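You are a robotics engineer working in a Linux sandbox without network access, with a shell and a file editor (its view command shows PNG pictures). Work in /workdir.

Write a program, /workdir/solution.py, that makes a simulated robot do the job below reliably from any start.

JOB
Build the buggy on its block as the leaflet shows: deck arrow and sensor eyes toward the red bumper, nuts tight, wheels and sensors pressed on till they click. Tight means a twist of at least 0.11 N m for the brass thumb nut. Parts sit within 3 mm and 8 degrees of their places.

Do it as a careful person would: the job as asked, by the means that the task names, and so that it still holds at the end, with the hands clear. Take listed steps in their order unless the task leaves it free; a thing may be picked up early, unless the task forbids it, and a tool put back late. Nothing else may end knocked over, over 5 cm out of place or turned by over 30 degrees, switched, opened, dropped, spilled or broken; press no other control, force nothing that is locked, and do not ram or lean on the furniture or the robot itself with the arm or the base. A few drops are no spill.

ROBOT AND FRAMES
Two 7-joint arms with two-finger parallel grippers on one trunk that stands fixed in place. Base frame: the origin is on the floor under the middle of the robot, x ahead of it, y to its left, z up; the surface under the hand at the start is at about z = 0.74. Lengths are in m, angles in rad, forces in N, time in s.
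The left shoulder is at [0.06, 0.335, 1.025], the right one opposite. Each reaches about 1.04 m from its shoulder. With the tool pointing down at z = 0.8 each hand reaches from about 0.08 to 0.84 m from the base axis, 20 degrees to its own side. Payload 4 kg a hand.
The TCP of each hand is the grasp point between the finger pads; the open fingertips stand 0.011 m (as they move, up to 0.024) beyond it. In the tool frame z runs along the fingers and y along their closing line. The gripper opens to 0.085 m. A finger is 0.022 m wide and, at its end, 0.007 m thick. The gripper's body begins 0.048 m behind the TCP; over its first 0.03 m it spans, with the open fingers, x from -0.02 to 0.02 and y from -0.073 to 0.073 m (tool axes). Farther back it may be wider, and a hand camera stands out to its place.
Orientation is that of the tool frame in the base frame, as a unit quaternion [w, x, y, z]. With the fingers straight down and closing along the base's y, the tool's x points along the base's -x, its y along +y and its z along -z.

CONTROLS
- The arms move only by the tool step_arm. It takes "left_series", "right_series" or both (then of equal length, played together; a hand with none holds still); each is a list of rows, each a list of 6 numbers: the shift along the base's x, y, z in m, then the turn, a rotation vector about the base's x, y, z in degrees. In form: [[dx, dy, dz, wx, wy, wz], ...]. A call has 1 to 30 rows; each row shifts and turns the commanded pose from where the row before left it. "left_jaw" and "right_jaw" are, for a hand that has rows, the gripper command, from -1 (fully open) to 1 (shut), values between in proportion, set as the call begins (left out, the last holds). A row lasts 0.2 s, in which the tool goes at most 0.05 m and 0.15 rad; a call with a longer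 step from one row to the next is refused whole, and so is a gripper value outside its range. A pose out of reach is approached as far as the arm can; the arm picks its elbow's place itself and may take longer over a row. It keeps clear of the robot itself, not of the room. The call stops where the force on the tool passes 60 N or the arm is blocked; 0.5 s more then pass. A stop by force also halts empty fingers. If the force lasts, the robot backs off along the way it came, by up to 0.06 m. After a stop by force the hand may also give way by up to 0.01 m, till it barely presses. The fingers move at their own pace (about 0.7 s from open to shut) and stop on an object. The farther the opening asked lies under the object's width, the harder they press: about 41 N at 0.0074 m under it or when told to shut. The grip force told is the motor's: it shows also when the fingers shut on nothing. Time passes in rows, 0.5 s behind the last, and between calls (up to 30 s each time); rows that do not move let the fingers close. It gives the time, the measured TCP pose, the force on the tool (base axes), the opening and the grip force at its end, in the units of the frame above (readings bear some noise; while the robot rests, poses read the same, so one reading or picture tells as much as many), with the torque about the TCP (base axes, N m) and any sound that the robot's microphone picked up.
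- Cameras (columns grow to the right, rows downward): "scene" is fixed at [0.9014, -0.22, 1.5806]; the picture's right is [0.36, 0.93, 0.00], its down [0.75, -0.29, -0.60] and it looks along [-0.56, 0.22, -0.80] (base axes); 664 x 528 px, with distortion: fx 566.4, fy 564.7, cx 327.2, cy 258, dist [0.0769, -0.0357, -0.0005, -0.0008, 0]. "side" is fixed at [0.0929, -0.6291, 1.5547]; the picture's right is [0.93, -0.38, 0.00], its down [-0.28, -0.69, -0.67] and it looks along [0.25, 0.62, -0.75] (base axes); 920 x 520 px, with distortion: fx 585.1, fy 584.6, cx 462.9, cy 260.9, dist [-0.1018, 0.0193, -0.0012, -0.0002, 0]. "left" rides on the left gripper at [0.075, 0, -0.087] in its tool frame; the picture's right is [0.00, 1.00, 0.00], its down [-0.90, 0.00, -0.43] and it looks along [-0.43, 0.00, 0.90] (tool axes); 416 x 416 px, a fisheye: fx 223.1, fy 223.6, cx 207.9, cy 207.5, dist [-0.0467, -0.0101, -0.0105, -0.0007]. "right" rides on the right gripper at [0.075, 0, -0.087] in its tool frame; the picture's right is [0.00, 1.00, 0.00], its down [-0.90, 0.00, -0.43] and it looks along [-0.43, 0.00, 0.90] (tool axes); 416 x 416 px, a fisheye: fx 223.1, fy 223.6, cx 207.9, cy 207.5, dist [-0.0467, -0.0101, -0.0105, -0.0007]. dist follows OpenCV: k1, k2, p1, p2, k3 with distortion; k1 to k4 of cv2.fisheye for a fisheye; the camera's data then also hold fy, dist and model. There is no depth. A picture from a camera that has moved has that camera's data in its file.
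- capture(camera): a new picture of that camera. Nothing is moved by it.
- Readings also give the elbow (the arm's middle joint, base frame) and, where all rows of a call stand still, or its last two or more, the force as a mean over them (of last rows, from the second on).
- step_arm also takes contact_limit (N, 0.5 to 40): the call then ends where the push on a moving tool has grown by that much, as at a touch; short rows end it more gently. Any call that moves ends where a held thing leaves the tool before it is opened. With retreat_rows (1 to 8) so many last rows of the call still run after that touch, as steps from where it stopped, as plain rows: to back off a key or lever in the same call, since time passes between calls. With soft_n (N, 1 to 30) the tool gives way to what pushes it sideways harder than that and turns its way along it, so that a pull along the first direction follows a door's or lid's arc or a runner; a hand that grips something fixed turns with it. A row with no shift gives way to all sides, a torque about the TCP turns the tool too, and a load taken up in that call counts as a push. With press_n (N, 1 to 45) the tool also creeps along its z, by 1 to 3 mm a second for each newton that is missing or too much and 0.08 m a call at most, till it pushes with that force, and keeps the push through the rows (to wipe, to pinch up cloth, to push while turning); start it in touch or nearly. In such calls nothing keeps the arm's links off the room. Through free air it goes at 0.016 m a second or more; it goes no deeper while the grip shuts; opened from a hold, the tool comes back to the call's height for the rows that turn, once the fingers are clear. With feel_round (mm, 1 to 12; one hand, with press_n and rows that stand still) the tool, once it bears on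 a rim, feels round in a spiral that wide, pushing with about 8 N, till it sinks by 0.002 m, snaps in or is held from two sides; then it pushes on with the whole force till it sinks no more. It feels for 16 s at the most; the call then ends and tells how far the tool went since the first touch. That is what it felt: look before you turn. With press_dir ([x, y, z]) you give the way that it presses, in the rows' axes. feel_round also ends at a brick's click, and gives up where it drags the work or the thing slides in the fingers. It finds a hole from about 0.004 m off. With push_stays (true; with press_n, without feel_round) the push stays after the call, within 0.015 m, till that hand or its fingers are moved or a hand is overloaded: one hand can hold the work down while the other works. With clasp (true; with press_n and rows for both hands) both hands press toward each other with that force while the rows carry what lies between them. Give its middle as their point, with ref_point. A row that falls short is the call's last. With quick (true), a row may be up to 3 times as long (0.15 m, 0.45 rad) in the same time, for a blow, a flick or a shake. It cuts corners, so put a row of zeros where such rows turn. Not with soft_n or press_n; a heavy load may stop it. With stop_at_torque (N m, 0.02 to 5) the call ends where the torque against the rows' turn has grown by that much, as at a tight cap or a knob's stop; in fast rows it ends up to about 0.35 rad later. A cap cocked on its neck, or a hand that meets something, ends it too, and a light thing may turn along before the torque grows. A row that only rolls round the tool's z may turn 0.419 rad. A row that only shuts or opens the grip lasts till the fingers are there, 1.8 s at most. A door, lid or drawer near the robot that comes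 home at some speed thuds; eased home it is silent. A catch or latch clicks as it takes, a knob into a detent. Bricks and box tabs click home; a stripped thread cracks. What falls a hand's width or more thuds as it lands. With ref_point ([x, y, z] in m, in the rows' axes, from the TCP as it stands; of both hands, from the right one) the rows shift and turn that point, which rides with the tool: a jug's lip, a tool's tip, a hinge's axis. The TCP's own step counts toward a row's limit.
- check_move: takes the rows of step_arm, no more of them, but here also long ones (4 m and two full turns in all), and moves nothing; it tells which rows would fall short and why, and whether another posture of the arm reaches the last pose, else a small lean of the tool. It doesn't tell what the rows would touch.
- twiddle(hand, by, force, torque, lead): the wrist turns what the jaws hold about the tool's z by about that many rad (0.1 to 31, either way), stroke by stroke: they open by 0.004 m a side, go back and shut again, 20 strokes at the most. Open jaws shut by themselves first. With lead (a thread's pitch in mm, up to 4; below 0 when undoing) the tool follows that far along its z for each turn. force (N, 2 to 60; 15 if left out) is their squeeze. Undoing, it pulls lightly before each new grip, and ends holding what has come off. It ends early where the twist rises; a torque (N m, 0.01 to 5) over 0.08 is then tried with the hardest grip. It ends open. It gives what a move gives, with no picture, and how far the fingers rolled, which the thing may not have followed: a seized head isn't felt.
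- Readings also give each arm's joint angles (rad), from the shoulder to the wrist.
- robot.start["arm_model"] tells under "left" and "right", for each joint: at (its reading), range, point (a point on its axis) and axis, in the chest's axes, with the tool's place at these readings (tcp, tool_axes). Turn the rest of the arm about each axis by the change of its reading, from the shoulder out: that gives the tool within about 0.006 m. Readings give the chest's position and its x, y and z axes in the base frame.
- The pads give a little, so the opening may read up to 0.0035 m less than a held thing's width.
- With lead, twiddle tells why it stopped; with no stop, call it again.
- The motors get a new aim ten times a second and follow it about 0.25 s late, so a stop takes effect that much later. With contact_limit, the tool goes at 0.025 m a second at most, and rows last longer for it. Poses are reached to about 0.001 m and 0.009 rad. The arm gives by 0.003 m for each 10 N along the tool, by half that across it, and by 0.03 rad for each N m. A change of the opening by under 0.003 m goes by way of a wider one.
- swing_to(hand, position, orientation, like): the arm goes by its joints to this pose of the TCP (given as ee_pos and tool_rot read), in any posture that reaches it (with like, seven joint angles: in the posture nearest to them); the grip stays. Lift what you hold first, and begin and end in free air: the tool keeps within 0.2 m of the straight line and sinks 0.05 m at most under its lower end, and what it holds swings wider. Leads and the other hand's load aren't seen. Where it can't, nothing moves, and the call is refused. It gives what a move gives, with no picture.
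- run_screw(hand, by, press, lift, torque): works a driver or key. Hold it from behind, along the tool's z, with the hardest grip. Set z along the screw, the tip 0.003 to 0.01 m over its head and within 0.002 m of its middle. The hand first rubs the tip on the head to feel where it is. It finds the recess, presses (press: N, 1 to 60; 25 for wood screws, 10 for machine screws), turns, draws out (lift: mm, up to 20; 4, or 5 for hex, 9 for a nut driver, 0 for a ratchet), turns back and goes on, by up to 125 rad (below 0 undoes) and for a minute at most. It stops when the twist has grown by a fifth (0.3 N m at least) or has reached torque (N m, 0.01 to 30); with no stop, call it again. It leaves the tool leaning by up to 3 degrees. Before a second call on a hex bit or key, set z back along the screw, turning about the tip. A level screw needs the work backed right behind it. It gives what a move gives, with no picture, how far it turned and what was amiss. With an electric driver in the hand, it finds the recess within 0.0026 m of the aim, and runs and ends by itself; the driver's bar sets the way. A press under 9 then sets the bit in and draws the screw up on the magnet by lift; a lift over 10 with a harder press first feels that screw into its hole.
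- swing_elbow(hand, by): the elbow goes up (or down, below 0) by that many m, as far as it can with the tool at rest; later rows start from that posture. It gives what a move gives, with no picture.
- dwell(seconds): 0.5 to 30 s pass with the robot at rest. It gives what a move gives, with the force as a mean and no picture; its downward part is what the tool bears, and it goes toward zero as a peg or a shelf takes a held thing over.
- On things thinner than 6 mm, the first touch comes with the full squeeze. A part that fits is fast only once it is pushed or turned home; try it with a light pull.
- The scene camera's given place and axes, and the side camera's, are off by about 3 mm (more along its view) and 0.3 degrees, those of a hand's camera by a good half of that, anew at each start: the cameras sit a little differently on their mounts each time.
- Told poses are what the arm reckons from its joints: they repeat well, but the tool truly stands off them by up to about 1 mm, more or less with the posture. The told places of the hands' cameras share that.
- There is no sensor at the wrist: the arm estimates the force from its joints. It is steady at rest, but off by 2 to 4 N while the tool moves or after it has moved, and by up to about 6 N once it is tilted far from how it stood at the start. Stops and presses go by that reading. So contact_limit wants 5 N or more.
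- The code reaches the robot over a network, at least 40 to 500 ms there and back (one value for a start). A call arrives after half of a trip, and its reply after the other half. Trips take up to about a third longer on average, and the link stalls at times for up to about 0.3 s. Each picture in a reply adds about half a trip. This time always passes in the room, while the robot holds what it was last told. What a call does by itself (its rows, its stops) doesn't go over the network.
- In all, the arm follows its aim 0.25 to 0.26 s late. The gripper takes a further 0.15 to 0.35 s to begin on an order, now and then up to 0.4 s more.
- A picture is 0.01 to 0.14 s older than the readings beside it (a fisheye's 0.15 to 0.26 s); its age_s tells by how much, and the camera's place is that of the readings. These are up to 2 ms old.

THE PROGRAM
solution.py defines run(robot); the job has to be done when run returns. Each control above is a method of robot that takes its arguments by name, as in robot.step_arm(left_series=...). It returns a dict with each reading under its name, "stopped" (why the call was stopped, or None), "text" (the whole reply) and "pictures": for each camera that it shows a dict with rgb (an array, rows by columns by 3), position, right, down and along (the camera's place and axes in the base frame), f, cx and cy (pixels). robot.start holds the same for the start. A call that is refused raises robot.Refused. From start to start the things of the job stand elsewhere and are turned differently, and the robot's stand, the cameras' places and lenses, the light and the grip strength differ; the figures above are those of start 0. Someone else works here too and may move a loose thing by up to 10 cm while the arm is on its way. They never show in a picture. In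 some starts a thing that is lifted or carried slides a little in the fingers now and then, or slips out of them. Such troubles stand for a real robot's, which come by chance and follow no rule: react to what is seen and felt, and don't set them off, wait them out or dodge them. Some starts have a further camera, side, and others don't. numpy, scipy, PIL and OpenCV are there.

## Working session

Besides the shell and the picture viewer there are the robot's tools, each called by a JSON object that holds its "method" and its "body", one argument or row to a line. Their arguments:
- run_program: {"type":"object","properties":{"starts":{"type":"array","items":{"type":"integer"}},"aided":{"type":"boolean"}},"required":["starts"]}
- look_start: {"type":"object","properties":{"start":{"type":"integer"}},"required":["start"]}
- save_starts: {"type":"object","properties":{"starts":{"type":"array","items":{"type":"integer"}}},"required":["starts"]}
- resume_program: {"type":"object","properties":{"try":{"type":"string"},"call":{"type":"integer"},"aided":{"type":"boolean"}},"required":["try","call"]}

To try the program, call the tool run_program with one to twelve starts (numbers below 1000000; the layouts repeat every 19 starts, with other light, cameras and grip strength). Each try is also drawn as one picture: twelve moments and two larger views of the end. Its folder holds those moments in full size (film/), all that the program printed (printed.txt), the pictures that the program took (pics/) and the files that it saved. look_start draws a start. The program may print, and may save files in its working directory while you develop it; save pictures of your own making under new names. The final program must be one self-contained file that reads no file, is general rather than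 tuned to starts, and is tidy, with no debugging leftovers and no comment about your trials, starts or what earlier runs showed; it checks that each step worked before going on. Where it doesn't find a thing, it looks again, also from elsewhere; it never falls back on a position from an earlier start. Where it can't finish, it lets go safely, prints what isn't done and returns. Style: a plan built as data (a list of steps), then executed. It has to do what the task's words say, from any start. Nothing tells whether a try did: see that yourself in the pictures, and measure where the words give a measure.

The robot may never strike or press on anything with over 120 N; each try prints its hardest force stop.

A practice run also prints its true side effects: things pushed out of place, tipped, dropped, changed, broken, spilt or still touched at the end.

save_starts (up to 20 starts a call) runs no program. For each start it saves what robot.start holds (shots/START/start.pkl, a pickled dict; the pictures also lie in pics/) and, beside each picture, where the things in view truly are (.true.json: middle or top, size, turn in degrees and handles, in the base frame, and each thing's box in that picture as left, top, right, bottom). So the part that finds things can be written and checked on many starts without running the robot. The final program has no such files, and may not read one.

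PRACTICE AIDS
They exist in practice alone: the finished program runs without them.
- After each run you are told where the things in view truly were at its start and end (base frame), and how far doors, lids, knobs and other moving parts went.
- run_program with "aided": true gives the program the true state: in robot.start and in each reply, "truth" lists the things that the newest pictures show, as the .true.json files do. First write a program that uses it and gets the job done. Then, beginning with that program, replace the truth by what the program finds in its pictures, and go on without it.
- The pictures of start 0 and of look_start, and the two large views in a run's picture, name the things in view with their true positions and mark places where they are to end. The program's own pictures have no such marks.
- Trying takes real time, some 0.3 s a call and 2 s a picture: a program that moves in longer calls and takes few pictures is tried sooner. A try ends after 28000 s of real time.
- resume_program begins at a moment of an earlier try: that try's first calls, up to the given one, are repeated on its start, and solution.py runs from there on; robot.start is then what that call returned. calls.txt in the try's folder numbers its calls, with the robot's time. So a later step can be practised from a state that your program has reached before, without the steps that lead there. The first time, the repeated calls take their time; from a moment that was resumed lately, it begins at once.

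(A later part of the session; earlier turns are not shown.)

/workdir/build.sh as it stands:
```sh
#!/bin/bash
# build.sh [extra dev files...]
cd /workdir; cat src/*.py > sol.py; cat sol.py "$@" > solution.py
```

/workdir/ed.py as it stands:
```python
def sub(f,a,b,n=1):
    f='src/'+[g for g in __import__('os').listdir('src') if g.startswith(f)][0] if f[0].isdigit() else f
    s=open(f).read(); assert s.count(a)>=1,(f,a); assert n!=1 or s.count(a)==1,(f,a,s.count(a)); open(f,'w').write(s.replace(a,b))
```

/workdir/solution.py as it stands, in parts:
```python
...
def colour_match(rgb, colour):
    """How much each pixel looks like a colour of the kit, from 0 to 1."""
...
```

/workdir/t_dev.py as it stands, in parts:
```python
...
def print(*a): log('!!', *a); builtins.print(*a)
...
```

```bash
cd /workdir && md5sum solution.py && wc -l solution.py && ls && cat src/60_builder.py
```

```text
5e3a289b57aeb071953799adb20b2b02  solution.py
2171 solution.py
b1.pkl
b1.py
b2.py
bench2.pkl
bench4.pkl
bench5.pkl
build.sh
bundle.py
c1.py
c2.py
c3.py
c4.py
c5.py
c6.py
c7.py
c8.py
c9.py
cal.pkl
cov_clean_0.pkl
cov_faulty_1.pkl
cov_faulty_2.pkl
cov_real_0.pkl
d1.py
d2.py
d3.py
dev.py
devbuild.sh
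e1.py
e10.py
e11.py
e12.py
e13.py
e14.py
e15.py
e2.py
e3.py
e4.py
e5.py
e6.py
e7.py
e8.py
e9.py
ed.py
ex2.py
ex_base.py
f1.py
f2.py
f3.py
f4.py
f5.py
fake.py
final.sh
g1.py
h1.py
h10.py
h11.py
h12.py
h2.py
h3.py
h4.py
h5.py
h6.py
h7.py
h8.py
h9.py
h9a.txt
h9b.txt
hubA.pkl
hubB.pkl
hubs.pkl
k1.py
k2.py
k3.py
k3a.txt
k3b.txt
k4.py
k5.py
lib0.py
m1.py
m10.py
m11.py
m12.py
m13.py
m14.py
m15.py
m16.py
m17.py
m18.py
m19.py
m1a.txt
m1b.txt
m2.py
m20.py
m21.py
m3.py
m4.py
m5.py
m6.py
m7.py
m8.py
m9.py
mat5.pkl
o.png
old
pics
resume.py
rewrap.py
runs
s1.txt
s2.txt
seg.sh
shots
show.sh
smoke.py
sol.py
solution.py
src
start0
t_dev.py
t_main.py
t_state.py
t_survey.py
t_time.py
v
# ---------------------------------------------------------------- getting about and finding things

PARKING = {"left": pose((0.42, 0.42, 1.06), tool_rotation(180)), "right": pose((0.42, -0.54, 1.06), tool_rotation(180))}


class Scout:
    """Moves the hands through free air, and looks with them."""

    def __init__(self, robot, plan):
        self.hands = [Hand(robot, name) for name in ("right", "left")]
        self.plan, self.done = plan, set()
        self.bench = None
        self.surveys = 0
        self.lost_near = None   # where to look first for a part that got lost

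    @property
    def to_do(self):
        return [step for step in self.plan if step not in self.done]

    def missing(self, name):
        needed = sum(step.kind == name for step in self.to_do)
        return max(0, needed - sum(part.kind.name == name for part in self.bench.loose))

    def other(self, hand):
        return self.hands[hand is self.hands[0]]

    def other_solids(self, hand):
        other = self.other(hand)
        return [] if other.parked else placed(other.solids(), other.tool)

    def travel(self, hand, goal, opening=None, rest=0):
        goals = [goal]
        if self.bench:
            goals = clear_way(self.bench, hand, goal, opening or hand.opening, self.other_solids(hand))
        if not hand.can_follow(*goals):
            hand.refused.append(goal)
            raise Trouble(f"the {hand.name} arm can't get there")
        if not hand.move(*[(goal, FAST) for goal in goals], opening=opening, rest=rest):
            hand.refused.append(goal)
            raise Trouble(f"the {hand.name} arm didn't get there: {hand.reading['stopped'] or 'it fell short'}")

    def park(self, hand):
        if not hand.parked:
            goal = PARKING[hand.name]
            arrived = hand.move((shifted(hand.aim, Z * max(0, 0.96 - hand.aim[2, 3])), FAST), (goal, FAST))
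            if not arrived or np.abs(hand.joints - ELBOW_UP).max() > 0.8:
                hand.unfold(goal)
            hand.parked = True

    def look(self, hand):
        return hand.look(self.other_solids(hand))

    def looks(self, hand, goals):
        """Views from those of the poses that the hand gets to."""
        views = []
        for goal in goals:
            self.park(self.other(hand))
            try:
                self.travel(hand, goal, FULL_OPENING, rest=2)
            except Trouble:
                continue
            views.append(self.look(hand))
        return views

    def look_at(self, point, count, back=0.05, hands=None, faces=()):
        return self.looks(*plan_looks(self.bench, hands or self.hands, point, count, back, faces))

    def find_bench(self):
        """Finds the chassis, and learns from it how each camera sits."""
        views, chassis = [], None
        for hand, y in zip(self.hands * 2, (-0.07, 0.1, -0.3, 0.3)):
            views += self.looks(hand, [pose((0.48, y, 1.06), tool_rotation(180))])
            chassis = find_chassis(views) if views else None
            if chassis is not None:
                break
        else:
            raise Trouble("the chassis is nowhere to be seen")
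        self.bench, views, offsets = Bench(chassis), [], []
        for hand in self.hands:
            offsets.append(difference(self.calibrate(hand), chassis))
            views += self.survey(hand)
        self.bench = Bench(nudged(chassis, np.mean(offsets, 0) * [1, 1, 0.5, 0, 0, 1]))
        self.bench.find_leaflet(views)
        return views

    def calibrate(self, hand):
        """Looks at the chassis from all round; sets the camera's mount and colour balance, and gives the chassis."""
        chassis, frames = self.bench.chassis, []
        rotations = [tool_rotation(yaw - 30 * hand.side, (lean, 0, 0))
                     for yaw, lean in ((80, 0), (130, 25), (180, 0), (230, -25), (280, 0))]
        views = self.looks(hand, [pose(chassis[:3, 3] - rotation @ [0.055, 0, 0.085], rotation)
                                  for rotation in rotations])
        if len(views) < 3:
            raise Trouble(f"the {hand.name} hand doesn't get round the chassis")
        balances = [balance for balance in (view.mat_balance() for view in views) if balance is not None]
        if balances:
            hand.balance = np.median(balances, 0)
        for view in views:
            view.balance = hand.balance
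            start = slide([view], CHASSIS, "blue", chassis, 8, 2)[0]
            frames.append(fit([view], CHASSIS, "blue", start, (4, 4, 4, 0.5, 0.5, 2), 6).frame)
        chassis, hand.mount = fit_mount(views, frames)
        return chassis

    def survey(self, hand):
        """Views of a hand's half of the bench; each survey takes them from other places."""
        middle, round_ = self.bench.mat[:3, 3], self.surveys // 2 % 3
        self.surveys += 1
        near, far = np.array([-0.09, 0.12]) + (0, -0.05, 0.04)[round_]
        rows = np.array([0.06, 0.25, 0.42]) + (0, -0.04, 0.07)[round_]
        spots = zip((near, far, far, near, near, far), np.repeat(rows, 2))
        rotation = tool_rotation(180 - (90, 0, 45)[round_] * hand.side)
        return self.looks(hand, [pose((max(middle[0] + x, 0.35), middle[1] + hand.side * y, 0.93), rotation)
                                 for x, y in spots])

    def collect(self, views):
        """Notes the missing parts that the views show; what isn't plain from them gets a closer look."""
        bench, missing, doubtful = self.bench, self.missing, []
        for kind in (KINDS[name] for name in SEARCH_ORDER if missing(name)):
            for frame, rating in bench.candidates(kind, views, missing(kind.name))[:missing(kind.name) + 3]:
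                DEBUG(kind.name, frame, rating)
                sure = not kind.mark or sureness(kind, frame, nearest_views(views, frame[:3, 3], 3)) > 20
                flat = kind.lies_flat(frame) and not bench.brinks(kind, carry(frame, kind.middle))
                if missing(kind.name) and rating > PLAIN and flat and sure:
                    bench.add(kind, frame)
                else:
                    doubtful.append((rating, Part(kind, frame)))
        for _, guess in sorted(doubtful, key=lambda entry: -entry[0]):
            kind, point, axis = guess.kind, guess.middle, guess.frame[:3, 2]
            if missing(kind.name) and not bench.is_taken(point):
                known = bench.solids()
                faces = (axis, -axis) if kind.name == "wheel" and abs(axis[2]) < 0.5 else ()
                close = [view.behind(known) for view in self.look_at(point, 3, faces=faces)]
                frame, rating = bench.scrutinise(kind, point, close) if close else (None, 0)
                DEBUG("close " + kind.name, frame, rating)
                if rating > FOUND:
                    bench.add(kind, frame)

    def find(self, name):
        """Sees to it that a part of a kind is known: it looks round where one got lost, then all over the bench."""
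        def none():
            return not any(part.kind.name == name for part in self.bench.loose)

        point, self.lost_near = self.lost_near, None
        if point is not None and any(map(self.missing, KINDS)):
            self.collect(self.look_at(np.r_[point[:2], self.bench.mat[2, 3]], 3, 0.15))
        if none():
            self.collect([view for hand in self.hands for view in self.survey(hand)])
        if none():
            raise Trouble(f"no {name} is to be seen")


# ---------------------------------------------------------------- handling parts

# Where to try, one after the other, if a part doesn't go into its seat: all round, or mainly higher for a wheel,
# which hangs low if it has slid in the fingers.
PECKS = [radius * MM * turn(Z, 720 * k / count)[:, 0]
         for radius, count in ((0, 1), (0.9, 5), (1.8, 9)) for k in range(count)]
WHEEL_PECKS = [np.array([0, y, z]) * MM
               for y, z in ((0, 0), (0, 1.4), (1.3, 0), (-1.3, 0), (0, -1.4), (0, 2.8), (1.3, 2), (-1.3, 2), (0, 4.2))]


class Handler(Scout):
    """Picks parts up, and lays them down or puts them into their seats."""

    origin = None       # where the part in the hand lay, if it can go back there
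    doubted = None      # where a part last didn't show from above; if a search finds it there again, that counts

    def pick(self, transfer):
        hand, part, grip, bench = transfer.hand, transfer.part, transfer.grip, self.bench
        kind, planned = part.kind, part.frame
        self.travel(hand, backed(transfer.pick, HOVER), grip.width + 2 * transfer.margin, rest=2)
        bench.loose.remove(part)
        views = [self.look(hand).behind(bench.solids())]
        starts = planned, slide_part(kind, views, planned, 6, 1)[0]
        frame, rating = best_of(refit(kind, start, views, LYING, 4) for start in starts)
        sight = unit(views[0].eye - part.middle)    # a nearly level line of sight tells little about the distance
        frame = shifted(kind.alike(frame, planned),
                        sight * [1, 1, 0] * (sight @ (planned - frame)[:3, 3]) * ramp(sight[2], 0.5, 0.3))
        DEBUG("hover " + kind.name, frame, rating)
        if rating < THERE or not within(frame, planned, 4, 10):
            doubted, self.doubted, frame = self.doubted, planned, planned
            if doubted is None or distance(doubted, planned) > 4 * MM:
                raise Lost(f"the {kind.name} isn't where it was", part.middle)
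        tool = frame @ inverse(planned) @ transfer.pick
        hand.move((backed(tool, 30 * MM), SLOW))
        blocked = hand.touch(tool, 4 * MM, 8)
        if not blocked:
            hand.set_opening(0)
        if blocked or not -5 * MM < hand.opening - grip.width < 2 * MM:
            hand.refused.append(tool)
            hand.set_opening(grip.width + 2 * transfer.margin)
            hand.move((backed(tool, HOVER), SLOW))
            raise Lost(f"the fingers didn't get hold of the {kind.name}", part.middle)
        meant = inverse(grip.tool)
        off = difference(kind.alike(inverse(hand.tool) @ frame, meant), meant)
        hand.hold(Part(kind, nudged(meant, off * [1, 0, 1, 0, 1, 0])))
        off_buggy = bench.ground(part.middle) < bench.chassis[2, 3] - 5 * MM
        self.origin = frame if kind.lies_flat(frame) and off_buggy else None
        hand.move(*[(shifted(hand.aim, by), SLOW) for by in way_out(bench, hand)])

    def let_go(self, hand):
        hand.load = None
        hand.set_opening(hand.opening + 2 * MM + 2 * RELEASE)
        hand.move((backed(hand.aim, HOVER), SLOW), rest=2)

    def set_down(self, hand, tool, trusted=True):
        """Lays the load down. If it topples, or the hold on it isn't trusted, it is to be looked for there."""
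        self.travel(hand, shifted(tool, 20 * MM * Z), rest=1)
        hand.touch(shifted(tool, -3 * MM * Z), limit=5)
        kind, frame = hand.load.kind, shifted(hand.tool, Z * (tool[2, 3] - hand.tool[2, 3])) @ hand.load.frame
        self.bench.last_laid = frame
        if trusted and kind.lies_flat(frame):
            self.bench.add(kind, frame)
        else:
            self.lost_near = carry(frame, kind.middle)
        self.let_go(hand)

    def to_seat(self, step, without=None):
        """The planner of transfers to a step's seat. A wheel is for the hand on its side."""
        seat, entry = self.bench.seat(step), self.bench.way(step) * (step.depth + 10) * MM
        hands = [hand for hand in self.hands
                 if step.kind != "wheel" or hand.side * (seat - self.bench.chassis)[1, 3] > 0]
        grips = [grip for grip in KINDS[step.kind].grips if grip.firm]
        return partial(plan_transfer, self.bench, hands, grips, [seat], entry, without)

    def verified(self, plan):
        """The transfer that a plan gives, planned anew while the robot says that the arm can't follow it."""
        for _ in range(10):
            transfer = plan()
            if transfer is None:
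                break
            hand, pick, place = transfer.hand, transfer.pick, transfer.place
            self.park(self.other(hand))
            there = clear_way(self.bench, hand, backed(pick, HOVER), FULL_OPENING, []) + [pick]
            before = shifted(place, -1.2 * transfer.entry)
            onward = [shifted(pick, 0.07 * Z), shifted(before, 0.07 * Z), before, place]
            if not hand.can_follow(*there):
                hand.refused.append(pick)
            elif not hand.can_follow(*there, *onward):
                hand.refused.append(place)
            else:
                return transfer
        return None

    def move_aside(self, part, step=None):
        """Lays a part on a free spot, as far toward a step's seat as one move gets it; tells whether it did."""
        kind, wanted = part.kind, self.bench.seat(step) if step else part.frame
        planners = [self.to_seat(step, part)] if step else []

        def remoteness(rest):
            return round(kind.slant(rest, wanted[:3, :3]) / 30), kind.slant(rest, part.frame[:3, :3])

        for rest in sorted(kind.rests + kind.topples, key=remoteness):
            goals = resting_frames(self.bench, part, rest)
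            if step and kind.lies_flat(pose(rotation=rest)):
                goals = next(filter(None, (handiest(kind, goals, planner) for planner in planners)), [])
            if goals:
                planners.append(partial(plan_transfer, self.bench, self.hands, kind.grips, goals, -20 * MM * Z, part))
                transfer = self.verified(partial(planners[-1], part, HARD))
                if transfer:
                    self.pick(transfer)
                    self.set_down(transfer.hand, transfer.place)
                    return True
        return False

    def choose(self, step, without=None, askew=False):
        """The easiest transfer to a step's seat, as a rule of a part that lies flat."""
        kind, seat, best = KINDS[step.kind], self.bench.seat(step), None

        def effort(part):
            off = difference(kind.alike(seat, part.frame), part.frame)
            return np.linalg.norm(off[:3]) + np.linalg.norm(off[3:]) / 5
< truncated lines 402-406 >
...  best = self.to_seat(step, without)(part, best.cost if best else HARD) or best
        return best

    def make_ready(self, step):
        """Moves what is in the way, or lays the part down better, till there is a transfer for a step."""
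        bench, kind, seat = self.bench, KINDS[step.kind], self.bench.seat(step)
        path = np.vstack([carry(shifted(seat, -bench.way(step) * back * MM), kind.skin)
                          for back in (0, step.depth + 16)])
        for moves in range(6):
            self.find(step.kind)
            nuisances = [part for part in bench.loose if min(solid.gap(path).min() for solid in part.solids) < 3 * MM]
            transfer = None if nuisances else self.verified(partial(self.choose, step))
            if transfer and (transfer.cost < EASY or moves):
                return transfer
            own = [part for part in bench.loose if part.kind is kind]
            places = np.array([seat[:3, 3]] + [part.middle for part in own])
            if not (nuisances or transfer) and any(kind.lies_flat(part.frame) for part in own):
                nuisances = [part for part in bench.loose
                             if np.linalg.norm(places - part.middle, axis=1).min() < 0.08 and self.choose(step, part)]
            if not (any(self.move_aside(part) for part in nuisances)
                    or any(self.move_aside(part, step) for part in own)):
                break
        transfer = self.verified(partial(self.choose, step, askew=True))
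        if transfer is None:
            bench.loose = [part for part in bench.loose if part.kind is not kind]
            raise Trouble(f"no hand can bring a {kind.name} to its place")
        return transfer

    def take_aim(self, hand):
        """Looks how the load sits in the fingers, and past it at the buggy."""
        view, load = self.look(hand), hand.load
        drop = sagging(load.kind, hand.tool @ load.frame, view)
        hand.slid |= drop > 0
        DEBUG("sag", drop / MM)
        load.frame = shifted(load.frame, -drop * hand.tool[2, :3])
        if drop > 8 * MM:
            raise Trouble(f"the {load.kind.name} has slid in the fingers")
        if not self.bench.track([view.behind(placed(load.solids, hand.tool))]):
            raise Trouble("the buggy isn't where it was")

    def home(self, hand, step):
        """The pose of the tool that has its load in its seat."""
        return hand.load.kind.alike(self.bench.seat(step), hand.tool @ hand.load.frame) @ inverse(hand.load.frame)

    def shortfall(self, hand, step):
        """By how many mm the load is short of its seat."""
        return (self.home(hand, step) - hand.tool)[:3, 3] @ self.bench.way(step) / MM

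    def insert(self, hand, step, is_in, pecks=PECKS):
        """Feels for the seat till is_in is content, given the shortfall."""
        way, start = self.bench.way(step), hand.aim
        for offsets in (pecks[:1], pecks):
            self.take_aim(hand)
            home = self.home(hand, step)
            hand.move((shifted(home, -way * (step.depth + 7) * MM), 5 * MM))
            for offset in offsets:
                goal = shifted(home, offset)
                hand.move((shifted(goal, -way * (step.depth + 3) * MM), 5 * MM))
                hand.touch(shifted(goal, 2 * MM * way))
                if is_in(self.shortfall(hand, step)):
                    return
                hand.shift(-way * max(3, step.depth + 1 - self.shortfall(hand, step)) * MM, 5 * MM)
            hand.move((start, SLOW), rest=2)
            if hand.slid:
                break
        if step.kind == "wheel" and not hand.slid:      # its socket may be on the other side
            hand.load.frame = hand.load.frame @ hand.load.kind.flip
        raise Trouble(f"the {step.title} doesn't go into its place")

    @contextmanager
    def holding_down(self, worker, step):
        """The other hand presses the buggy onto its block for the while."""
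        hand = self.other(worker)
        tool = plan_hold(self.bench, hand, worker, [self.home(worker, step), worker.aim])
        self.travel(hand, backed(tool, HOVER), 0)
        try:
            hand.move((shifted(tool, 2 * MM * Z), SLOW))
            if hand.touch(shifted(tool, -8 * MM * Z)) and hand.tool[2, 3] > tool[2, 3] + 1.5 * MM:
                hand.refused.append(tool)
                raise Trouble("the holding hand met something on the deck")
            touched = hand.tool
            hand.play([STILL] * 10, press_n=HOLDING_FORCE, press_dir=[0, 0, -1], push_stays=True)
            if hand.tool[2, 3] < touched[2, 3] - 3.5 * MM:
                hand.refused.append(tool)
                raise Trouble("the buggy gives way under the holding hand")
            yield
        finally:
            hand.move((shifted(tool, 5 * MM * Z), 3 * MM), (backed(tool, HOVER), SLOW))
            self.park(hand)


# ---------------------------------------------------------------- the steps

TRIES = 8
HOLDING_FORCE = 35
CLICK_FORCES = (12, 22)
PITCH = 0.7         # of the studs' thread, in mm
FREE_TURNS = 5.3    # that a nut runs before it meets the deck
STROKE = 270        # of the wrist, in degrees
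NUT_TORQUE = 0.18
NUT_IN_HAND = fingertip(16 * MM) - 2 * MM


class Builder(Handler):
    """Works through the plan, and goes back to a step that turns out not to be done."""

    def __init__(self, robot, plan):
        super().__init__(robot, plan)
        self.refusal, self.failures = robot.Refused, Counter()

    def build(self):
        failed = False
        while self.to_do and max(self.failures.values(), default=0) < TRIES:
            step = self.to_do[0]
            try:
                if failed and self.bench:
                    self.recover()
                getattr(self, step.action)(step)
            except (Trouble, self.refusal) as trouble:
                print(f"{step.title}: {trouble}")
                self.failures[step] += 1
                if isinstance(trouble, Lost):
                    self.lost_near = trouble.point
            else:
                self.done.add(step)
                for hand in self.hands:
                    hand.refused.clear()
            failed = step not in self.done

    def recover(self):
        """Frees the hands, and makes sure of the buggy."""
        for hand in self.hands:
            if hand.load:
                self.set_down(hand, plan_set_down(self.bench, hand, self.origin), trusted=False)
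        if not self.bench.track(self.look_at(self.bench.chassis[:3, 3], 1, 0.12)):
            raise Trouble("the buggy isn't to be seen")

    def stand_back(self):
        for hand in self.hands:
            try:
                if hand.load:
                    self.set_down(hand, plan_set_down(self.bench, hand, self.origin))
            except (Trouble, self.refusal):
                if hand.load:
                    hand.touch(shifted(hand.aim, -0.3 * Z), 5 * MM)
                    self.let_go(hand)
            self.park(hand)

    def fetch(self, step):
        """Brings a part to just before its seat, and gives the hand that holds it."""
        transfer = self.make_ready(step)
        if step.kind == "deck":     # it will hide the buggy from the hand that carries it
            self.bench.track(self.look_at(self.bench.chassis[:3, 3], 2, 0.09, [transfer.hand]))
        self.pick(transfer)
        before = shifted(transfer.place, SAG * Z - self.bench.way(step) * (step.depth + 14) * MM)
        self.travel(transfer.hand, before, rest=2)
        return transfer.hand

    def undo(self, step):
        """Notes that a step's part isn't on the buggy."""
        del self.bench.mounted[step]
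        self.done -= {other for other in self.plan if step in (other, other.on)}

    def is_seated(self, step, views=()):
        """Whether a step's part is in its seat; if the views don't show that, closer ones decide."""
        bench, part = self.bench, Part(KINDS[step.kind], step.seat)
        bench.mounted.setdefault(step, part)
        frame = bench.in_place(step, views) if views and bench.track(views) else None
        if frame is None:
            views = self.look_at(bench.seat(step)[:3, 3], 3)
            frame = bench.in_place(step, views) if bench.track(views) else None
        if frame is None:
            self.undo(step)
        elif step.kind in ("motor", "deck"):
            bench.mounted[step].frame = pose((*frame[:2, 3], step.seat[2, 3]), step.seat[:3, :3])
        return frame is not None

    def confirm(self, step, views=()):
        if not self.is_seated(step, views):
            raise Lost(f"the {step.title} isn't in its place", self.bench.seat(step)[:3, 3])

    def landed_in_seat(self, step):
        """Whether a part that got lost near its seat is in it."""
        near = self.lost_near is not None and np.linalg.norm(self.lost_near - self.bench.seat(step)[:3, 3]) < 0.06
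        return near and self.is_seated(step)

    # the actions of the plan

    def prepare(self, _):
        self.bench = None
        self.collect(self.find_bench())
        if any(map(self.missing, KINDS)):
            self.collect([view for hand in self.hands for view in self.survey(hand)])

    def lay(self, step):
        if not self.landed_in_seat(step):
            hand = self.fetch(step)
            self.insert(hand, step, lambda short: short < max(4.3, step.depth / 3))
            self.let_go(hand)
            self.confirm(step, [self.look(hand)])

    def screw_on(self, step):
        """Sets a nut on its stud and spins it down, with a light grip, to just short of the deck."""
        if self.landed_in_seat(step):
            return
        hand = self.fetch(step)
        self.insert(hand, step, lambda short: short < step.depth + 2, PECKS[:1])
        width, place = hand.opening, self.home(hand, step)[:3, 3] + step.depth * MM * Z
        hand.load, turned = None, max(STROKE / 2 + hand.posture(hand.aim)[2], 20)
        hand.roll(turned)
        while turned < 360 * FREE_TURNS and hand.opening > width - 1.6 * MM:
            stroke = min(STROKE, 360 * FREE_TURNS - turned + 1)
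            hand.roll(-stroke, width + 7 * MM, place - Z * MM * PITCH * (turned / 360 + 1))
            turned += stroke if hand.roll(stroke, width - 2 * MM) else 360 * FREE_TURNS
        self.let_go(hand)
        self.confirm(step, [self.look(hand)])

    def tighten(self, step):
        def over_nut(rotation):
            return pose(self.bench.seat(step.on)[:3, 3] + NUT_IN_HAND * Z, rotation)

        hand, tool = easiest(self.hands, [over_nut(tool_rotation(yaw)) for yaw in range(0, 360, 30)])
        if distance(hand.aim, backed(tool, HOVER)) > 8 * MM:
            self.park(self.other(hand))
            self.travel(hand, backed(tool, HOVER), 24 * MM, rest=2)
            self.bench.track([self.look(hand)])
        tool = over_nut(tool_rotation(yaw_and_lean(hand.aim[:3, :3])[0]))
        hand.move((backed(tool, 20 * MM), SLOW))
        stop = hand.touch(tool, 4 * MM, 8) and "the fingers met something"
        for _ in range(4):
            if not stop:
                stop = hand.call("twiddle", hand=hand.name, by=15, force=15, torque=NUT_TORQUE, lead=PITCH)["stopped"]
                hand.aim = hand.tool
        if not stop:
            self.take_off(hand, step.on)
            raise Trouble("the nut doesn't catch its thread this way up")
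        hand.move((backed(hand.aim, HOVER), SLOW), rest=2)
        self.confirm(step.on, [self.look(hand)])
        if "rose to the torque" not in stop:
            raise Trouble(f"the nut isn't tight: {stop}")

    def take_off(self, hand, step):
        """Lifts a nut that spins without end off its stud; it counts as upside down from then on."""
        hand.shift((self.bench.seat(step)[2, 3] + NUT_IN_HAND - hand.aim[2, 3]) * Z, CREEP)
        hand.set_opening(0)
        hand.hold(Part(KINDS[step.kind], pose(NUT_IN_HAND * Z)))
        self.undo(step)
        self.origin = None
        if hand.touch(shifted(hand.aim, 12 * MM * Z)):
            self.let_go(hand)

    def click(self, step):
        if step.kind == "wheel" and not within(self.bench.chassis, self.bench.mat @ BLOCK, 6, 3):
            self.centre(step)
        hand = self.fetch(step)
        way = self.bench.way(step)

        def press_home(short):
            for force in CLICK_FORCES:
                if not hand.clicked and -2 < short < step.depth - 2.5:
                    hand.touch(shifted(hand.aim, way * (max(short, 0) + 1 + force / 4) * MM), MM, force)
                    short = self.shortfall(hand, step)
            return hand.clicked

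        with self.holding_down(hand, step) if step.kind == "wheel" else nullcontext():
            hand.clicked = False
            self.insert(hand, step, press_home, WHEEL_PECKS if step.kind == "wheel" else PECKS)
            if self.shortfall(hand, step) > 0.7:
                hand.touch(shifted(self.home(hand, step), 1.5 * MM * way), MM, 8)
            hand.move((hand.tool, CREEP))
            self.let_go(hand)
            view = self.look(hand)
        self.confirm(step, [view])

    def centre(self, _):
        """Slides the buggy back to the middle of its block, by the deck's post or the scanner on that."""
        bench, middle = self.bench, self.bench.mat @ BLOCK
        if not within(bench.chassis, middle, 2, 1.2):
            handle = CLICK_SCANNER if CLICK_SCANNER in self.done else LAY_DECK
            grips = [grip for grip in KINDS[handle.kind].grips
                     if grip.cost == 0 and abs(grip.tool[1, 1]) * grip.tool[2, 2] < -0.99]
            hand, tool = easiest(self.hands, [bench.seat(handle) @ grip.tool for grip in grips])
            grip = inverse(bench.chassis) @ tool
            self.park(self.other(hand))
            self.travel(hand, backed(tool, HOVER), grips[0].width + 12 * MM, rest=2)
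            bench.track([self.look(hand)])
            hand.move((backed(bench.chassis @ grip, 30 * MM), SLOW))
            if not hand.touch(bench.chassis @ grip, 4 * MM, 8):
                hand.set_opening(0)
                for _ in range(4):
                    if not within(hand.tool, middle @ grip, 0.7, 0.5):
                        goal = nudged(hand.aim, difference(middle @ grip, hand.tool))
                        hand.move((goal, MM), rest=2, contact_limit=15)
                hand.aim, bench.chassis = hand.tool, middle
                hand.play([STILL] * 2)
            self.let_go(hand)
            if not (bench.track([self.look(hand)]) and within(bench.chassis, middle, 2, 1.2)):
                raise Trouble("the buggy still stands askew")

    def check(self, step):
        views = self.look_at(self.bench.chassis[:3, 3], 3, 0.1)
        for earlier in step.covers:
            self.confirm(earlier, views)


def run(robot):
    builder = Builder(robot, PLAN)
    try:
        builder.build()
    finally:
        builder.stand_back()
        left = ", ".join(step.title for step in builder.to_do)
        print(f"Not done: {left}" if left else "The buggy is built.")
```

```bash
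cd /workdir && cat final.sh && cat smoke.py | head -80 && sed -n 475,500p solution.py && grep -n "refusal\|Refused" solution.py
```

```text
#!/bin/bash
# builds the final solution.py without the DEBUG hooks
cd /workdir; ./build.sh
python - <<'P'
import re
t=open('sol.py').read()
t=t.replace('def DEBUG(*a):\n    pass\n\n\n','')
t=re.sub(r'(?m)^ *DEBUG\(.*\)\n','',t)
assert 'DEBUG' not in t
open('solution.py','w').write(t)
P
python -c "import solution" && wc -l solution.py && md5sum solution.py
"""smoke.py MODE SEED: runs solution.py on a kinematic fake robot; records the lines that ran"""
import sys, pickle, glob, time, random, numpy as np, traceback
ran=set(); M=sys.monitoring; M.use_tool_id(1,'c')
def hit(code,line):
    if code.co_filename.endswith('solution.py'): ran.add(line)
    return M.DISABLE
M.register_callback(1,M.events.LINE,hit); M.set_events(1,M.events.LINE)
import solution as S
from solution import *
mode,seed=sys.argv[1],int(sys.argv[2]); rnd=random.Random(seed); START=int(sys.argv[3]); T0=time.time()
L=pickle.load(open('runs/022_start%d/log.pkl'%START,'rb'))
class Out(BaseException): pass
class Fake:
    class Refused(Exception): pass
    def __init__(s):
        s.start=pickle.load(open('shots/%d/start.pkl'%START,'rb')); s.r=dict(s.start); s.B=None; s.n=0
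    def tool(s,h):
        w,x,y,z=s.r[h+'_tool_rot']; return pose(s.r[h+'_ee_pos'],Rotation.from_quat([x,y,z,w]).as_matrix())
    def put(s,h,T):
        x,y,z,w=Rotation.from_matrix(T[:3,:3]).as_quat(); s.r[h+'_ee_pos']=T[:3,3].tolist(); s.r[h+'_tool_rot']=[w,x,y,z]
        H=[a for a in s.B.hands if a.name==h][0]; j=list(ELBOW_UP); j[6]=H.roll_sign*np.radians(H.posture(T)[2]); s.r[h+'_joint angles']=j
    def reply(s,stopped=None,text=''):
        if time.time()-T0>float(sys.argv[4]): raise Out
        return {**s.r,'stopped':stopped,'text':text}
    def step_arm(s,**k):
        h='left' if 'left_series' in k else 'right'; T=s.tool(h); rows=k[h+'_series']; assert 1<=len(rows)<=30
        import json; json.dumps(k)
        for row in rows:
            assert np.linalg.norm(row[:3])<=0.05 and np.linalg.norm(row[3:])<=24, row
            T=nudged(T,np.r_[row[:3],np.radians(row[3:])])
        s.put(h,T); H=[a for a in s.B.hands if a.name==h][0]
        if h+'_jaw' in k:
            w=(1-k[h+'_jaw'])*0.0425; s.r[h+'_grip_width']=max(w,s.width if w<s.width and s.grasping() else 0)
        if H.load and rnd.random()<P: s.r[h+'_grip_width']=0.0
        text='heard: a snap' if k.get('contact_limit',0)>=12 and s.clicks else ''
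        return s.reply('touch' if 'contact_limit' in k and rnd.random()<P else None,text)
    width,clicks=0.016,True
    def grasping(s):
        f=sys._getframe()
        while f:
            if f.f_code.co_name in('pick','take_off','screw_on','centre'): return True
            f=f.f_back
    def check_move(s,**k): return s.reply(text='would fall short' if rnd.random()<P else 'ok')
    def swing_to(s,hand,position,orientation,like):
        w,x,y,z=orientation; s.put(hand,pose(position,Rotation.from_quat([x,y,z,w]).as_matrix())); return s.reply()
    spins=0
    def twiddle(s,**k):
        if not s.spins and rnd.random()<10*P: s.spins=4
        if s.spins: s.spins-=1; return s.reply()
        return s.reply('the twist rose to the torque' if rnd.random()>5*P else 'other')
    def capture(s,camera):
        T=s.tool(camera); W=[v for v in L['views'] if v['hand']==camera and (mode!='real' or v['state']['n']<=L['states']['s1']['n'])]
        v=min(W,key=lambda v:np.linalg.norm(difference(v['tool'],T)*[1,1,1,.1,.1,.1]))
        if mode=='real': s.put(camera,v['tool']); [a for a in s.B.hands if a.name==camera][0].reading=s.reply(); F=v['told']
        else: F=T@inverse(v['tool'])@v['told']
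        return {**s.reply(),'pictures':{camera:dict(rgb=v['rgb'],position=F[:3,3],right=F[:3,0],down=F[:3,1],along=F[:3,2],f=v['focal'][0],fy=v['focal'][1],cx=v['centre'][0],cy=v['centre'][1],dist=v['lens'])}}
R=Fake(); P=0.01 if mode=='faulty' else 0
init=Builder.__init__
def new(s,*a): init(s,*a); R.B=s
Builder.__init__=new
pick=Handler.pick
def newpick(s,t): R.width=t.grip.width; R.clicks=rnd.random()>40*P; return pick(s,t)
Handler.pick=newpick
if mode=='real':
    del PLAN[2:]
else:
    def prepare(s,_):
        d=L['states']['s1']['bench']; b=s.bench=Bench(d['chassis']); b.mat=d['mat']; b.loose=[Part(KINDS[n],f) for n,f in d['loose']]
        b.leaflet=placed(LEAFLET+LEAFLET_STAND,d['leaflet']); s.homes=list(b.loose)
    Builder.prepare=prepare
    if mode!='blind':
        S.refit=lambda kind,frame,*a:(frame,0.6 if rnd.random()>10*P else 0)
        S.slide_part=lambda kind,views,frame,*a:(frame,1)
        Bench.track=lambda s,v:rnd.random()>P
        def cands(s,kind,views,count):
            return [(p.frame,rnd.choice((0.5,0.7))) for p in R.B.homes if p.kind is kind and not s.is_taken(p.middle)]
        Bench.candidates=cands
        Bench.scrutinise=lambda s,kind,point,views:s.right_way_round(kind,min((p for p in R.B.homes if p.kind is kind),key=lambda p:np.linalg.norm(p.middle-point)).frame,0.5,views)
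        short=Handler.shortfall
        Handler.shortfall=lambda s,h,st:short(s,h,st)+(1 if st.action=='click' else 0)
def colour_match(rgb, colour):
    """How much each pixel looks like a colour of the kit, from 0 to 1."""
    r, g, b = np.log(rgb + 6).transpose(2, 0, 1)
    tint, light = (r - g - 0.02) + 1j * (g - b - 0.02), np.maximum(np.maximum(r, g), b)
    neutral = ramp(np.abs(tint), 0.155, 0.09)

    def tinted(name):
        hue, tolerance, little, enough = HUES[name]
        off = np.abs(wrapped(np.degrees(np.angle(tint)) - hue))
        return ramp(off, tolerance + 7, tolerance) * ramp(np.abs(tint), little, enough) * ramp(light, 3, 3.5)

    if colour == "bore":
        return ramp(cv2.morphologyEx(light, cv2.MORPH_BLACKHAT, np.ones((17, 17))), 0.1, 0.35)
    if colour == "bright":
        lighter = cv2.morphologyEx(light, cv2.MORPH_TOPHAT, np.ones((21, 21)))
        return neutral * ramp(light, 4.6, 5) * ramp(lighter, 0.06, 0.2)
    if colour in NEUTRAL:
        return neutral * {"white": ramp(light, 4.2, 4.8), "black": ramp(light, 5.2, 4.8), "steel": 1}[colour]
    if colour == "brass":
        return np.maximum(tinted("brass"), tinted("glare") * ramp(light, 5.05, 5.2))
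    return tinted(colour)


class View:
    """A hand camera's picture, the camera's pose, and the solids that hide part of what it shows."""

878:        except self.robot.Refused:
941:        except self.robot.Refused:
1965:        self.refusal, self.failures = robot.Refused, Counter()
1975:            except (Trouble, self.refusal) as trouble:
1999:            except (Trouble, self.refusal):
```

```bash
cd /workdir && cat src/30_hand.py
```

```text
# ---------------------------------------------------------------- moving

STILL = [0.0] * 6
UPPER_ARM, FOREARM, WRIST_TO_TCP = 0.421, 0.314, 0.31
CAMERA_PLACE = np.array([0.075, 0, -0.0875])
ELBOW_UP = [0, 0.26, 0, 1.66, 0, 1.22, 0]
FAST, SLOW, CREEP = 45 * MM, 15 * MM, 2 * MM      # lengths of a row


class Trouble(Exception):
    """A step didn't work; it may work when tried anew."""


class Lost(Trouble):
    """A part isn't where it should be; it is likely near the point."""

    def __init__(self, message, point):
        super().__init__(message)
        self.point = point


def tool_rotation(yaw, lean=(0, 0, 0)):
    """Fingers down, turned by yaw degrees, then leant by a rotation vector in degrees."""
    return Rotation.from_rotvec(np.radians(lean)).as_matrix() @ turn(Z, yaw) @ DOWN


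def yaw_and_lean(rotation):
    lean = swing(-Z, rotation[:, 2])
    return yaw_of(lean.T @ rotation @ DOWN), np.degrees(rotvec(lean))


def as_row(step):
    return [*map(float, step[:3]), *map(float, np.degrees(step[3:]))]


class Hand:
    """One arm with its gripper and camera."""

    def __init__(self, robot, name):
        self.robot, self.name, self.reading = robot, name, robot.start
        self.side = 1 if name == "left" else -1
        model = robot.start["arm_model"][name]
        self.shoulder = np.array(robot.start["chest position"]) + model["point"][1]
        self.roll_sign = -np.sign(np.dot(model["axis"][6], np.array(model["tool_axes"])[:, 2]))
        self.aim = self.tool
        self.mount, self.balance = np.eye(4), np.ones(3, np.float32)
        self.misplacings = []   # how far the camera's told places were from those that follow from the tool's
        self.load = None        # the part that it holds, with its frame in that of the tool
        self.load_width = 0.0
        self.slid = False       # whether the load has moved in the fingers
        self.clicked = False    # whether a snap has sounded, with no pop after it
        self.parked = False
        self.refused = []       # poses that turned out not to work

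    @property
    def tool(self):
        w, x, y, z = self.reading[self.name + "_tool_rot"]
        return pose(self.reading[self.name + "_ee_pos"], Rotation.from_quat([x, y, z, w]).as_matrix())

    @property
    def opening(self):
        return self.reading[self.name + "_grip_width"]

    @property
    def joints(self):
        return np.array(self.reading[self.name + "_joint angles"])

    def solids(self):
        """The gripper and its load in the tool frame."""
        return gripper(self.opening) + (self.load.solids if self.load else [])

    def hold(self, load):
        self.load, self.load_width, self.slid = load, self.opening, False

    def posture(self, tools):
        """With the elbow up: the wrist's distance from the shoulder, its bend, and its roll from mid-range."""
        to_wrist = tools[..., :3, 3] - WRIST_TO_TCP * tools[..., :3, 2] - self.shoulder
        span, way = np.linalg.norm(to_wrist, axis=-1), unit(to_wrist)
        along = np.clip((span ** 2 + FOREARM ** 2 - UPPER_ARM ** 2) / (2 * span * FOREARM), -1, 1)[..., None]
        forearm = along * way - np.sqrt(1 - along ** 2) * unit(Z - way * way[..., 2:])
        x, y, z = np.einsum("...i,...ij->j...", forearm, tools[..., :3, :3])
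        return span, np.degrees(np.arctan2(np.hypot(x, y), z)), np.degrees(np.arctan2(y, x))

    def strain(self, tools):
        """How awkward poses are for the arm: 0 is easy, and from 10 on they are likely out of reach."""
        span, bend, roll = self.posture(tools)
        lean = np.degrees(np.arccos(np.clip(-tools[..., 2, 2], -1, 1)))
        across = -self.side * tools[..., 1, 3] + 0.7 * np.maximum(0.45 - tools[..., 0, 3], 0)
        strain = (10 * ramp(span, 0.33, 0.245) ** 2 + 10 * ramp(span, 0.62, 0.728) ** 2 + 10 * ramp(bend, 90, 118) ** 2
                  + 5 * ramp(bend, 30, 5) ** 2 + 10 * ramp(np.abs(roll), 110, 185) ** 2 + (roll / 180) ** 2
                  + 6 * ramp(across, 0.15, 0.45) + 6 * ramp(across, 0.35, 0.45) + (lean / 30) ** 2
                  + 50 * ((lean > 63) | (span > 0.735) | (span < 0.23) | (bend > 122)))
        for refused in self.refused:
            strain += 20 * ((np.linalg.norm(tools[..., :3, 3] - refused[:3, 3], axis=-1) < 0.07)
                            & ((tools[..., :3, :3] * refused[:3, :3]).sum((-1, -2)) > 2.85))
        return strain

    def route(self, waypoints):
        """Poses close together through the waypoints, with the wrist rolling the way that its range allows."""
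        here, roll = self.aim, np.degrees(self.roll_sign * self.joints[6])
        poses = [here]
        for goal, step in waypoints:
            (yaw, lean), (goal_yaw, goal_lean) = yaw_and_lean(here[:3, :3]), yaw_and_lean(goal[:3, :3])
            by, goal_roll = wrapped(goal_yaw - yaw), self.posture(goal)[2]
            if abs(by) > 20 or distance(goal, here) > 0.1:
                by += 360 * np.round((goal_roll - roll - by) / 360)
                roll = goal_roll
            count = max(distance(goal, here) / step, (abs(by) + np.linalg.norm(goal_lean - lean)) / 8.2)
            count = int(np.ceil(count + 1e-6))
            for k in np.arange(1, count + 1) / count:
                poses.append(pose(here[:3, 3] + k * (goal[:3, 3] - here[:3, 3]),
                                  tool_rotation(yaw + k * by, lean + k * (goal_lean - lean))))
            here = goal
        return poses

    @staticmethod
    def rows(poses):
        return [as_row(difference(after, before)) for before, after in zip(poses, poses[1:])]

    def can_follow(self, *goals):
        """Asks the robot whether the arm gets through these poses."""
        poses = self.route([(goal, FAST) for goal in goals])
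        picks = np.unique(np.linspace(0, len(poses) - 1, 30).round().astype(int))
        try:
            reply = self.robot.check_move(**{self.name + "_series": self.rows([poses[i] for i in picks])})
        except self.robot.Refused:
            return False
        return "fall short" not in reply["text"]

    def call(self, control, **arguments):
        self.parked = False
        self.reading = getattr(self.robot, control)(**arguments)
        for sound in re.findall(r"snap|click|pop", "".join(re.findall(r"heard:.*", self.reading["text"]))):
            self.clicked = sound != "pop"
        if self.load and self.opening < self.load_width - 4 * MM:
            lost, self.load, self.aim = self.load, None, self.tool
            raise Lost(f"the {lost.kind.name} slipped out of the fingers", carry(self.tool, lost.middle))
        return self.reading

    def play(self, rows, opening=None, **options):
        """Runs rows, and tells whether they ran to their end."""
        if opening is not None:
            options[self.name + "_jaw"] = float(np.clip(1 - 2 * opening / FULL_OPENING, -1, 1))
        for first in range(0, len(rows), 30):
            self.call("step_arm", **{self.name + "_series": rows[first:first + 30]}, **options)
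            for row in rows[first:first + 30]:
                self.aim = nudged(self.aim, np.r_[row[:3], np.radians(row[3:])])
            off = difference(self.tool, self.aim)
            give = (4 + options.get("contact_limit", 0) / 3) * MM
            astray = np.linalg.norm(off[:3]) > give or np.linalg.norm(off[3:]) > 0.04
            if self.reading["stopped"] or astray or "press_n" in options:
                self.aim = self.tool
            if self.reading["stopped"] or astray:
                return False
        return True

    def move(self, *waypoints, opening=None, rest=0, **options):
        """Goes through waypoints, each a pose and the length of a row on the way to it."""
        arrived = self.play(self.rows(self.route(waypoints)) + [STILL] * rest, opening, **options)
        if not options:
            self.aim = nudged(self.aim, 0.4 * difference(self.tool, self.aim))
        return arrived

    def shift(self, by, step, **options):
        return self.move((shifted(self.aim, by), step), **options)

    def set_opening(self, opening):
        self.play([STILL], opening)

    def touch(self, goal, step=CREEP, limit=6):
        """Goes toward a pose till it meets something, and tells whether it did."""
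        return not self.move((goal, step), contact_limit=limit)

    def roll(self, degrees, opening=None, position=None):
        """Sets the fingers, turns clockwise about them as a screw is tightened, then goes to a position near by."""
        count = int(abs(degrees) // 20) + 1
        rows = [] if opening is None else [STILL] * 3
        rows += [as_row(np.r_[0, 0, 0, self.aim[:3, 2] * np.radians(degrees) / count])] * count
        if position is not None:
            rows.append(as_row(np.r_[position - self.aim[:3, 3], 0, 0, 0]))
        return self.play(rows, opening)

    def unfold(self, goal):
        """Goes to a pose in free air by the joints, which brings the elbow back up."""
        x, y, z, w = Rotation.from_matrix(goal[:3, :3]).as_quat()
        try:
            self.call("swing_to", hand=self.name, position=goal[:3, 3].tolist(), orientation=[w, x, y, z],
                      like=ELBOW_UP)
        except self.robot.Refused:
            return
        self.aim = goal if distance(goal, self.tool) < 4 * MM else self.tool

    def look(self, hiders=()):
        picture = self.robot.capture(camera=self.name)["pictures"][self.name]
        self.misplacings.append(picture["position"] - carry(self.tool, CAMERA_PLACE))
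        picture = {**picture, "position": picture["position"] - np.mean(self.misplacings, 0)}
        view = View(picture, self.mount, placed(gripper(self.opening)[:-2], self.tool) + list(hiders))
        view.balance = self.balance
        return view
```

```bash
cd /workdir && python - <<'P'
from ed import sub
sub('60','self.refusal, self.failures = robot.Refused, Counter()','self.failures = Counter()')
sub('60','except (Trouble, self.refusal) as trouble:','except Exception as trouble:')
sub('60','except (Trouble, self.refusal):','except Exception:')
P
./final.sh && python - <<'P'
import solution as S, numpy as np
from PIL import Image
rgb=np.array(Image.open('start0/pics/000_left.png').convert('RGB')).astype(np.float32)
for c in ('bright','brass','bore','white','black','steel','blue'):
    m=S.colour_match(rgb,c); print(c,m.shape,m.dtype,float(m.mean()))
P
sed -n 80,120p smoke.py; python -m pyflakes solution.py 2>&1 | head
```

```text
2171 solution.py
e861ad8f21bd92a5479de81eb63ba45b  solution.py
bright (416, 416) float32 0.06218686327338219
brass (416, 416) float32 0.08081771433353424
bore (416, 416) float32 0.4894044101238251
white (416, 416) float32 0.09290927648544312
black (416, 416) float32 0.3167160153388977
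steel (416, 416) float32 0.3709550201892853
blue (416, 416) float32 0.04121542349457741
        Handler.shortfall=lambda s,h,st:short(s,h,st)+(1 if st.action=='click' else 0)
        centre=Builder.centre
        def newcentre(s,st): s.bench.chassis=shifted(s.bench.chassis,3*MM*X); return centre(s,st)
        Builder.centre=newcentre
try: run(R)
except Out: print('out of time')
except Exception: traceback.print_exc()
pickle.dump(ran,open('cov_%s_%d.pkl'%(mode,seed),'wb'))
python3.13: No module named pyflakes
```

```bash
cd /workdir; for d in runs/02[0-2]_*; do echo $d $(stat -c %y $d/printed.txt | cut -c12-19) $(tail -1 $d/calls.txt | cut -c1-60); done | head -40; for d in runs/01[5-9]_*; do echo $d $(stat -c %y $d/printed.txt | cut -c12-19) $(tail -1 $d/calls.txt | cut -c1-40); done
```

```text
runs/020_start39 00:35:35 841 1500.4 s step_arm
runs/020_start40 00:46:53 796 1652.1 s step_arm
runs/020_start41 00:37:47 978 1801.2 s swing_to
runs/020_start43 00:55:45 843 1708.7 s step_arm
runs/020_start45 00:38:25 946 1780.6 s step_arm
runs/020_start50 00:49:47 820 1655.1 s step_arm
runs/020_start51 00:43:48 970 2045.3 s step_arm
runs/020_start52 01:26:43 825 3105.8 s step_arm
runs/022_start57 03:30:29 771 2215.2 s twiddle
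runs/022_start58 03:29:24 1054 2550.8 s twiddle
runs/022_start61 03:28:15 746 2275.0 s twiddle
runs/022_start62 03:13:55 837 1773.9 s step_arm
runs/022_start64 03:06:58 890 1535.5 s swing_to
runs/022_start69 03:18:37 992 1946.2 s step_arm
runs/022_start70 02:52:59 790 1468.6 s step_arm
runs/022_start71 03:27:57 970 2223.0 s capture
runs/015_start0 20:34:48 539 1506.3 s step_arm
runs/015_start1 19:27:34 76 107.4 s capture
runs/015_start11 20:34:55 538 1461.3 s step_arm
runs/015_start13 20:34:43 550 1577.7 s step_arm
runs/015_start14 19:28:46
runs/015_start2 20:34:46 1113 2291.5 s check_move
runs/015_start3 20:34:50 531 1550.5 s step_arm
runs/015_start4 20:35:03 588 1734.7 s step_arm
runs/015_start5 20:34:45 1150 2326.3 s step_arm
runs/015_start6 19:28:50
runs/015_start7 19:28:45
runs/015_start8 20:34:52 567 1491.7 s step_arm
runs/016_start1 21:02:33 299 501.4 s step_arm
runs/016_start10 21:00:12 243 448.8 s step_arm
runs/016_start11 21:02:03 309 494.0 s step_arm
runs/016_start12 21:14:42 483 975.4 s step_arm
runs/016_start14 21:06:48 325 687.2 s swing_to
runs/016_start6 21:04:01 334 582.6 s step_arm
runs/016_start7 20:59:23 275 423.4 s step_arm
runs/016_start9 21:09:25 510 855.7 s step_arm
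runs/018_start25 22:58:39 1137 2404.4 s step_arm
runs/018_start28 23:09:34 1014 2159.3 s step_arm
runs/018_start29 23:24:29 1351 3033.6 s step_arm
runs/018_start30 23:11:32 1152 2677.2 s swing_to
runs/018_start34 22:48:37 909 1779.0 s step_arm
runs/018_start35 22:52:53 915 1929.7 s swing_to
runs/018_start36 22:33:05 728 1532.3 s step_arm
runs/018_start37 22:44:49 791 1795.1 s step_armtail: cannot open 'runs/015_start14/calls.txt' for reading: No such file or directory
tail: cannot open 'runs/015_start6/calls.txt' for reading: No such file or directory
tail: cannot open 'runs/015_start7/calls.txt' for reading: No such file or directory
```

```bash
cd /workdir && mkdir -p old && cp -r src old/src_final2 && cp solution.py old/solution_final2.py
```

```text
(no output)
```

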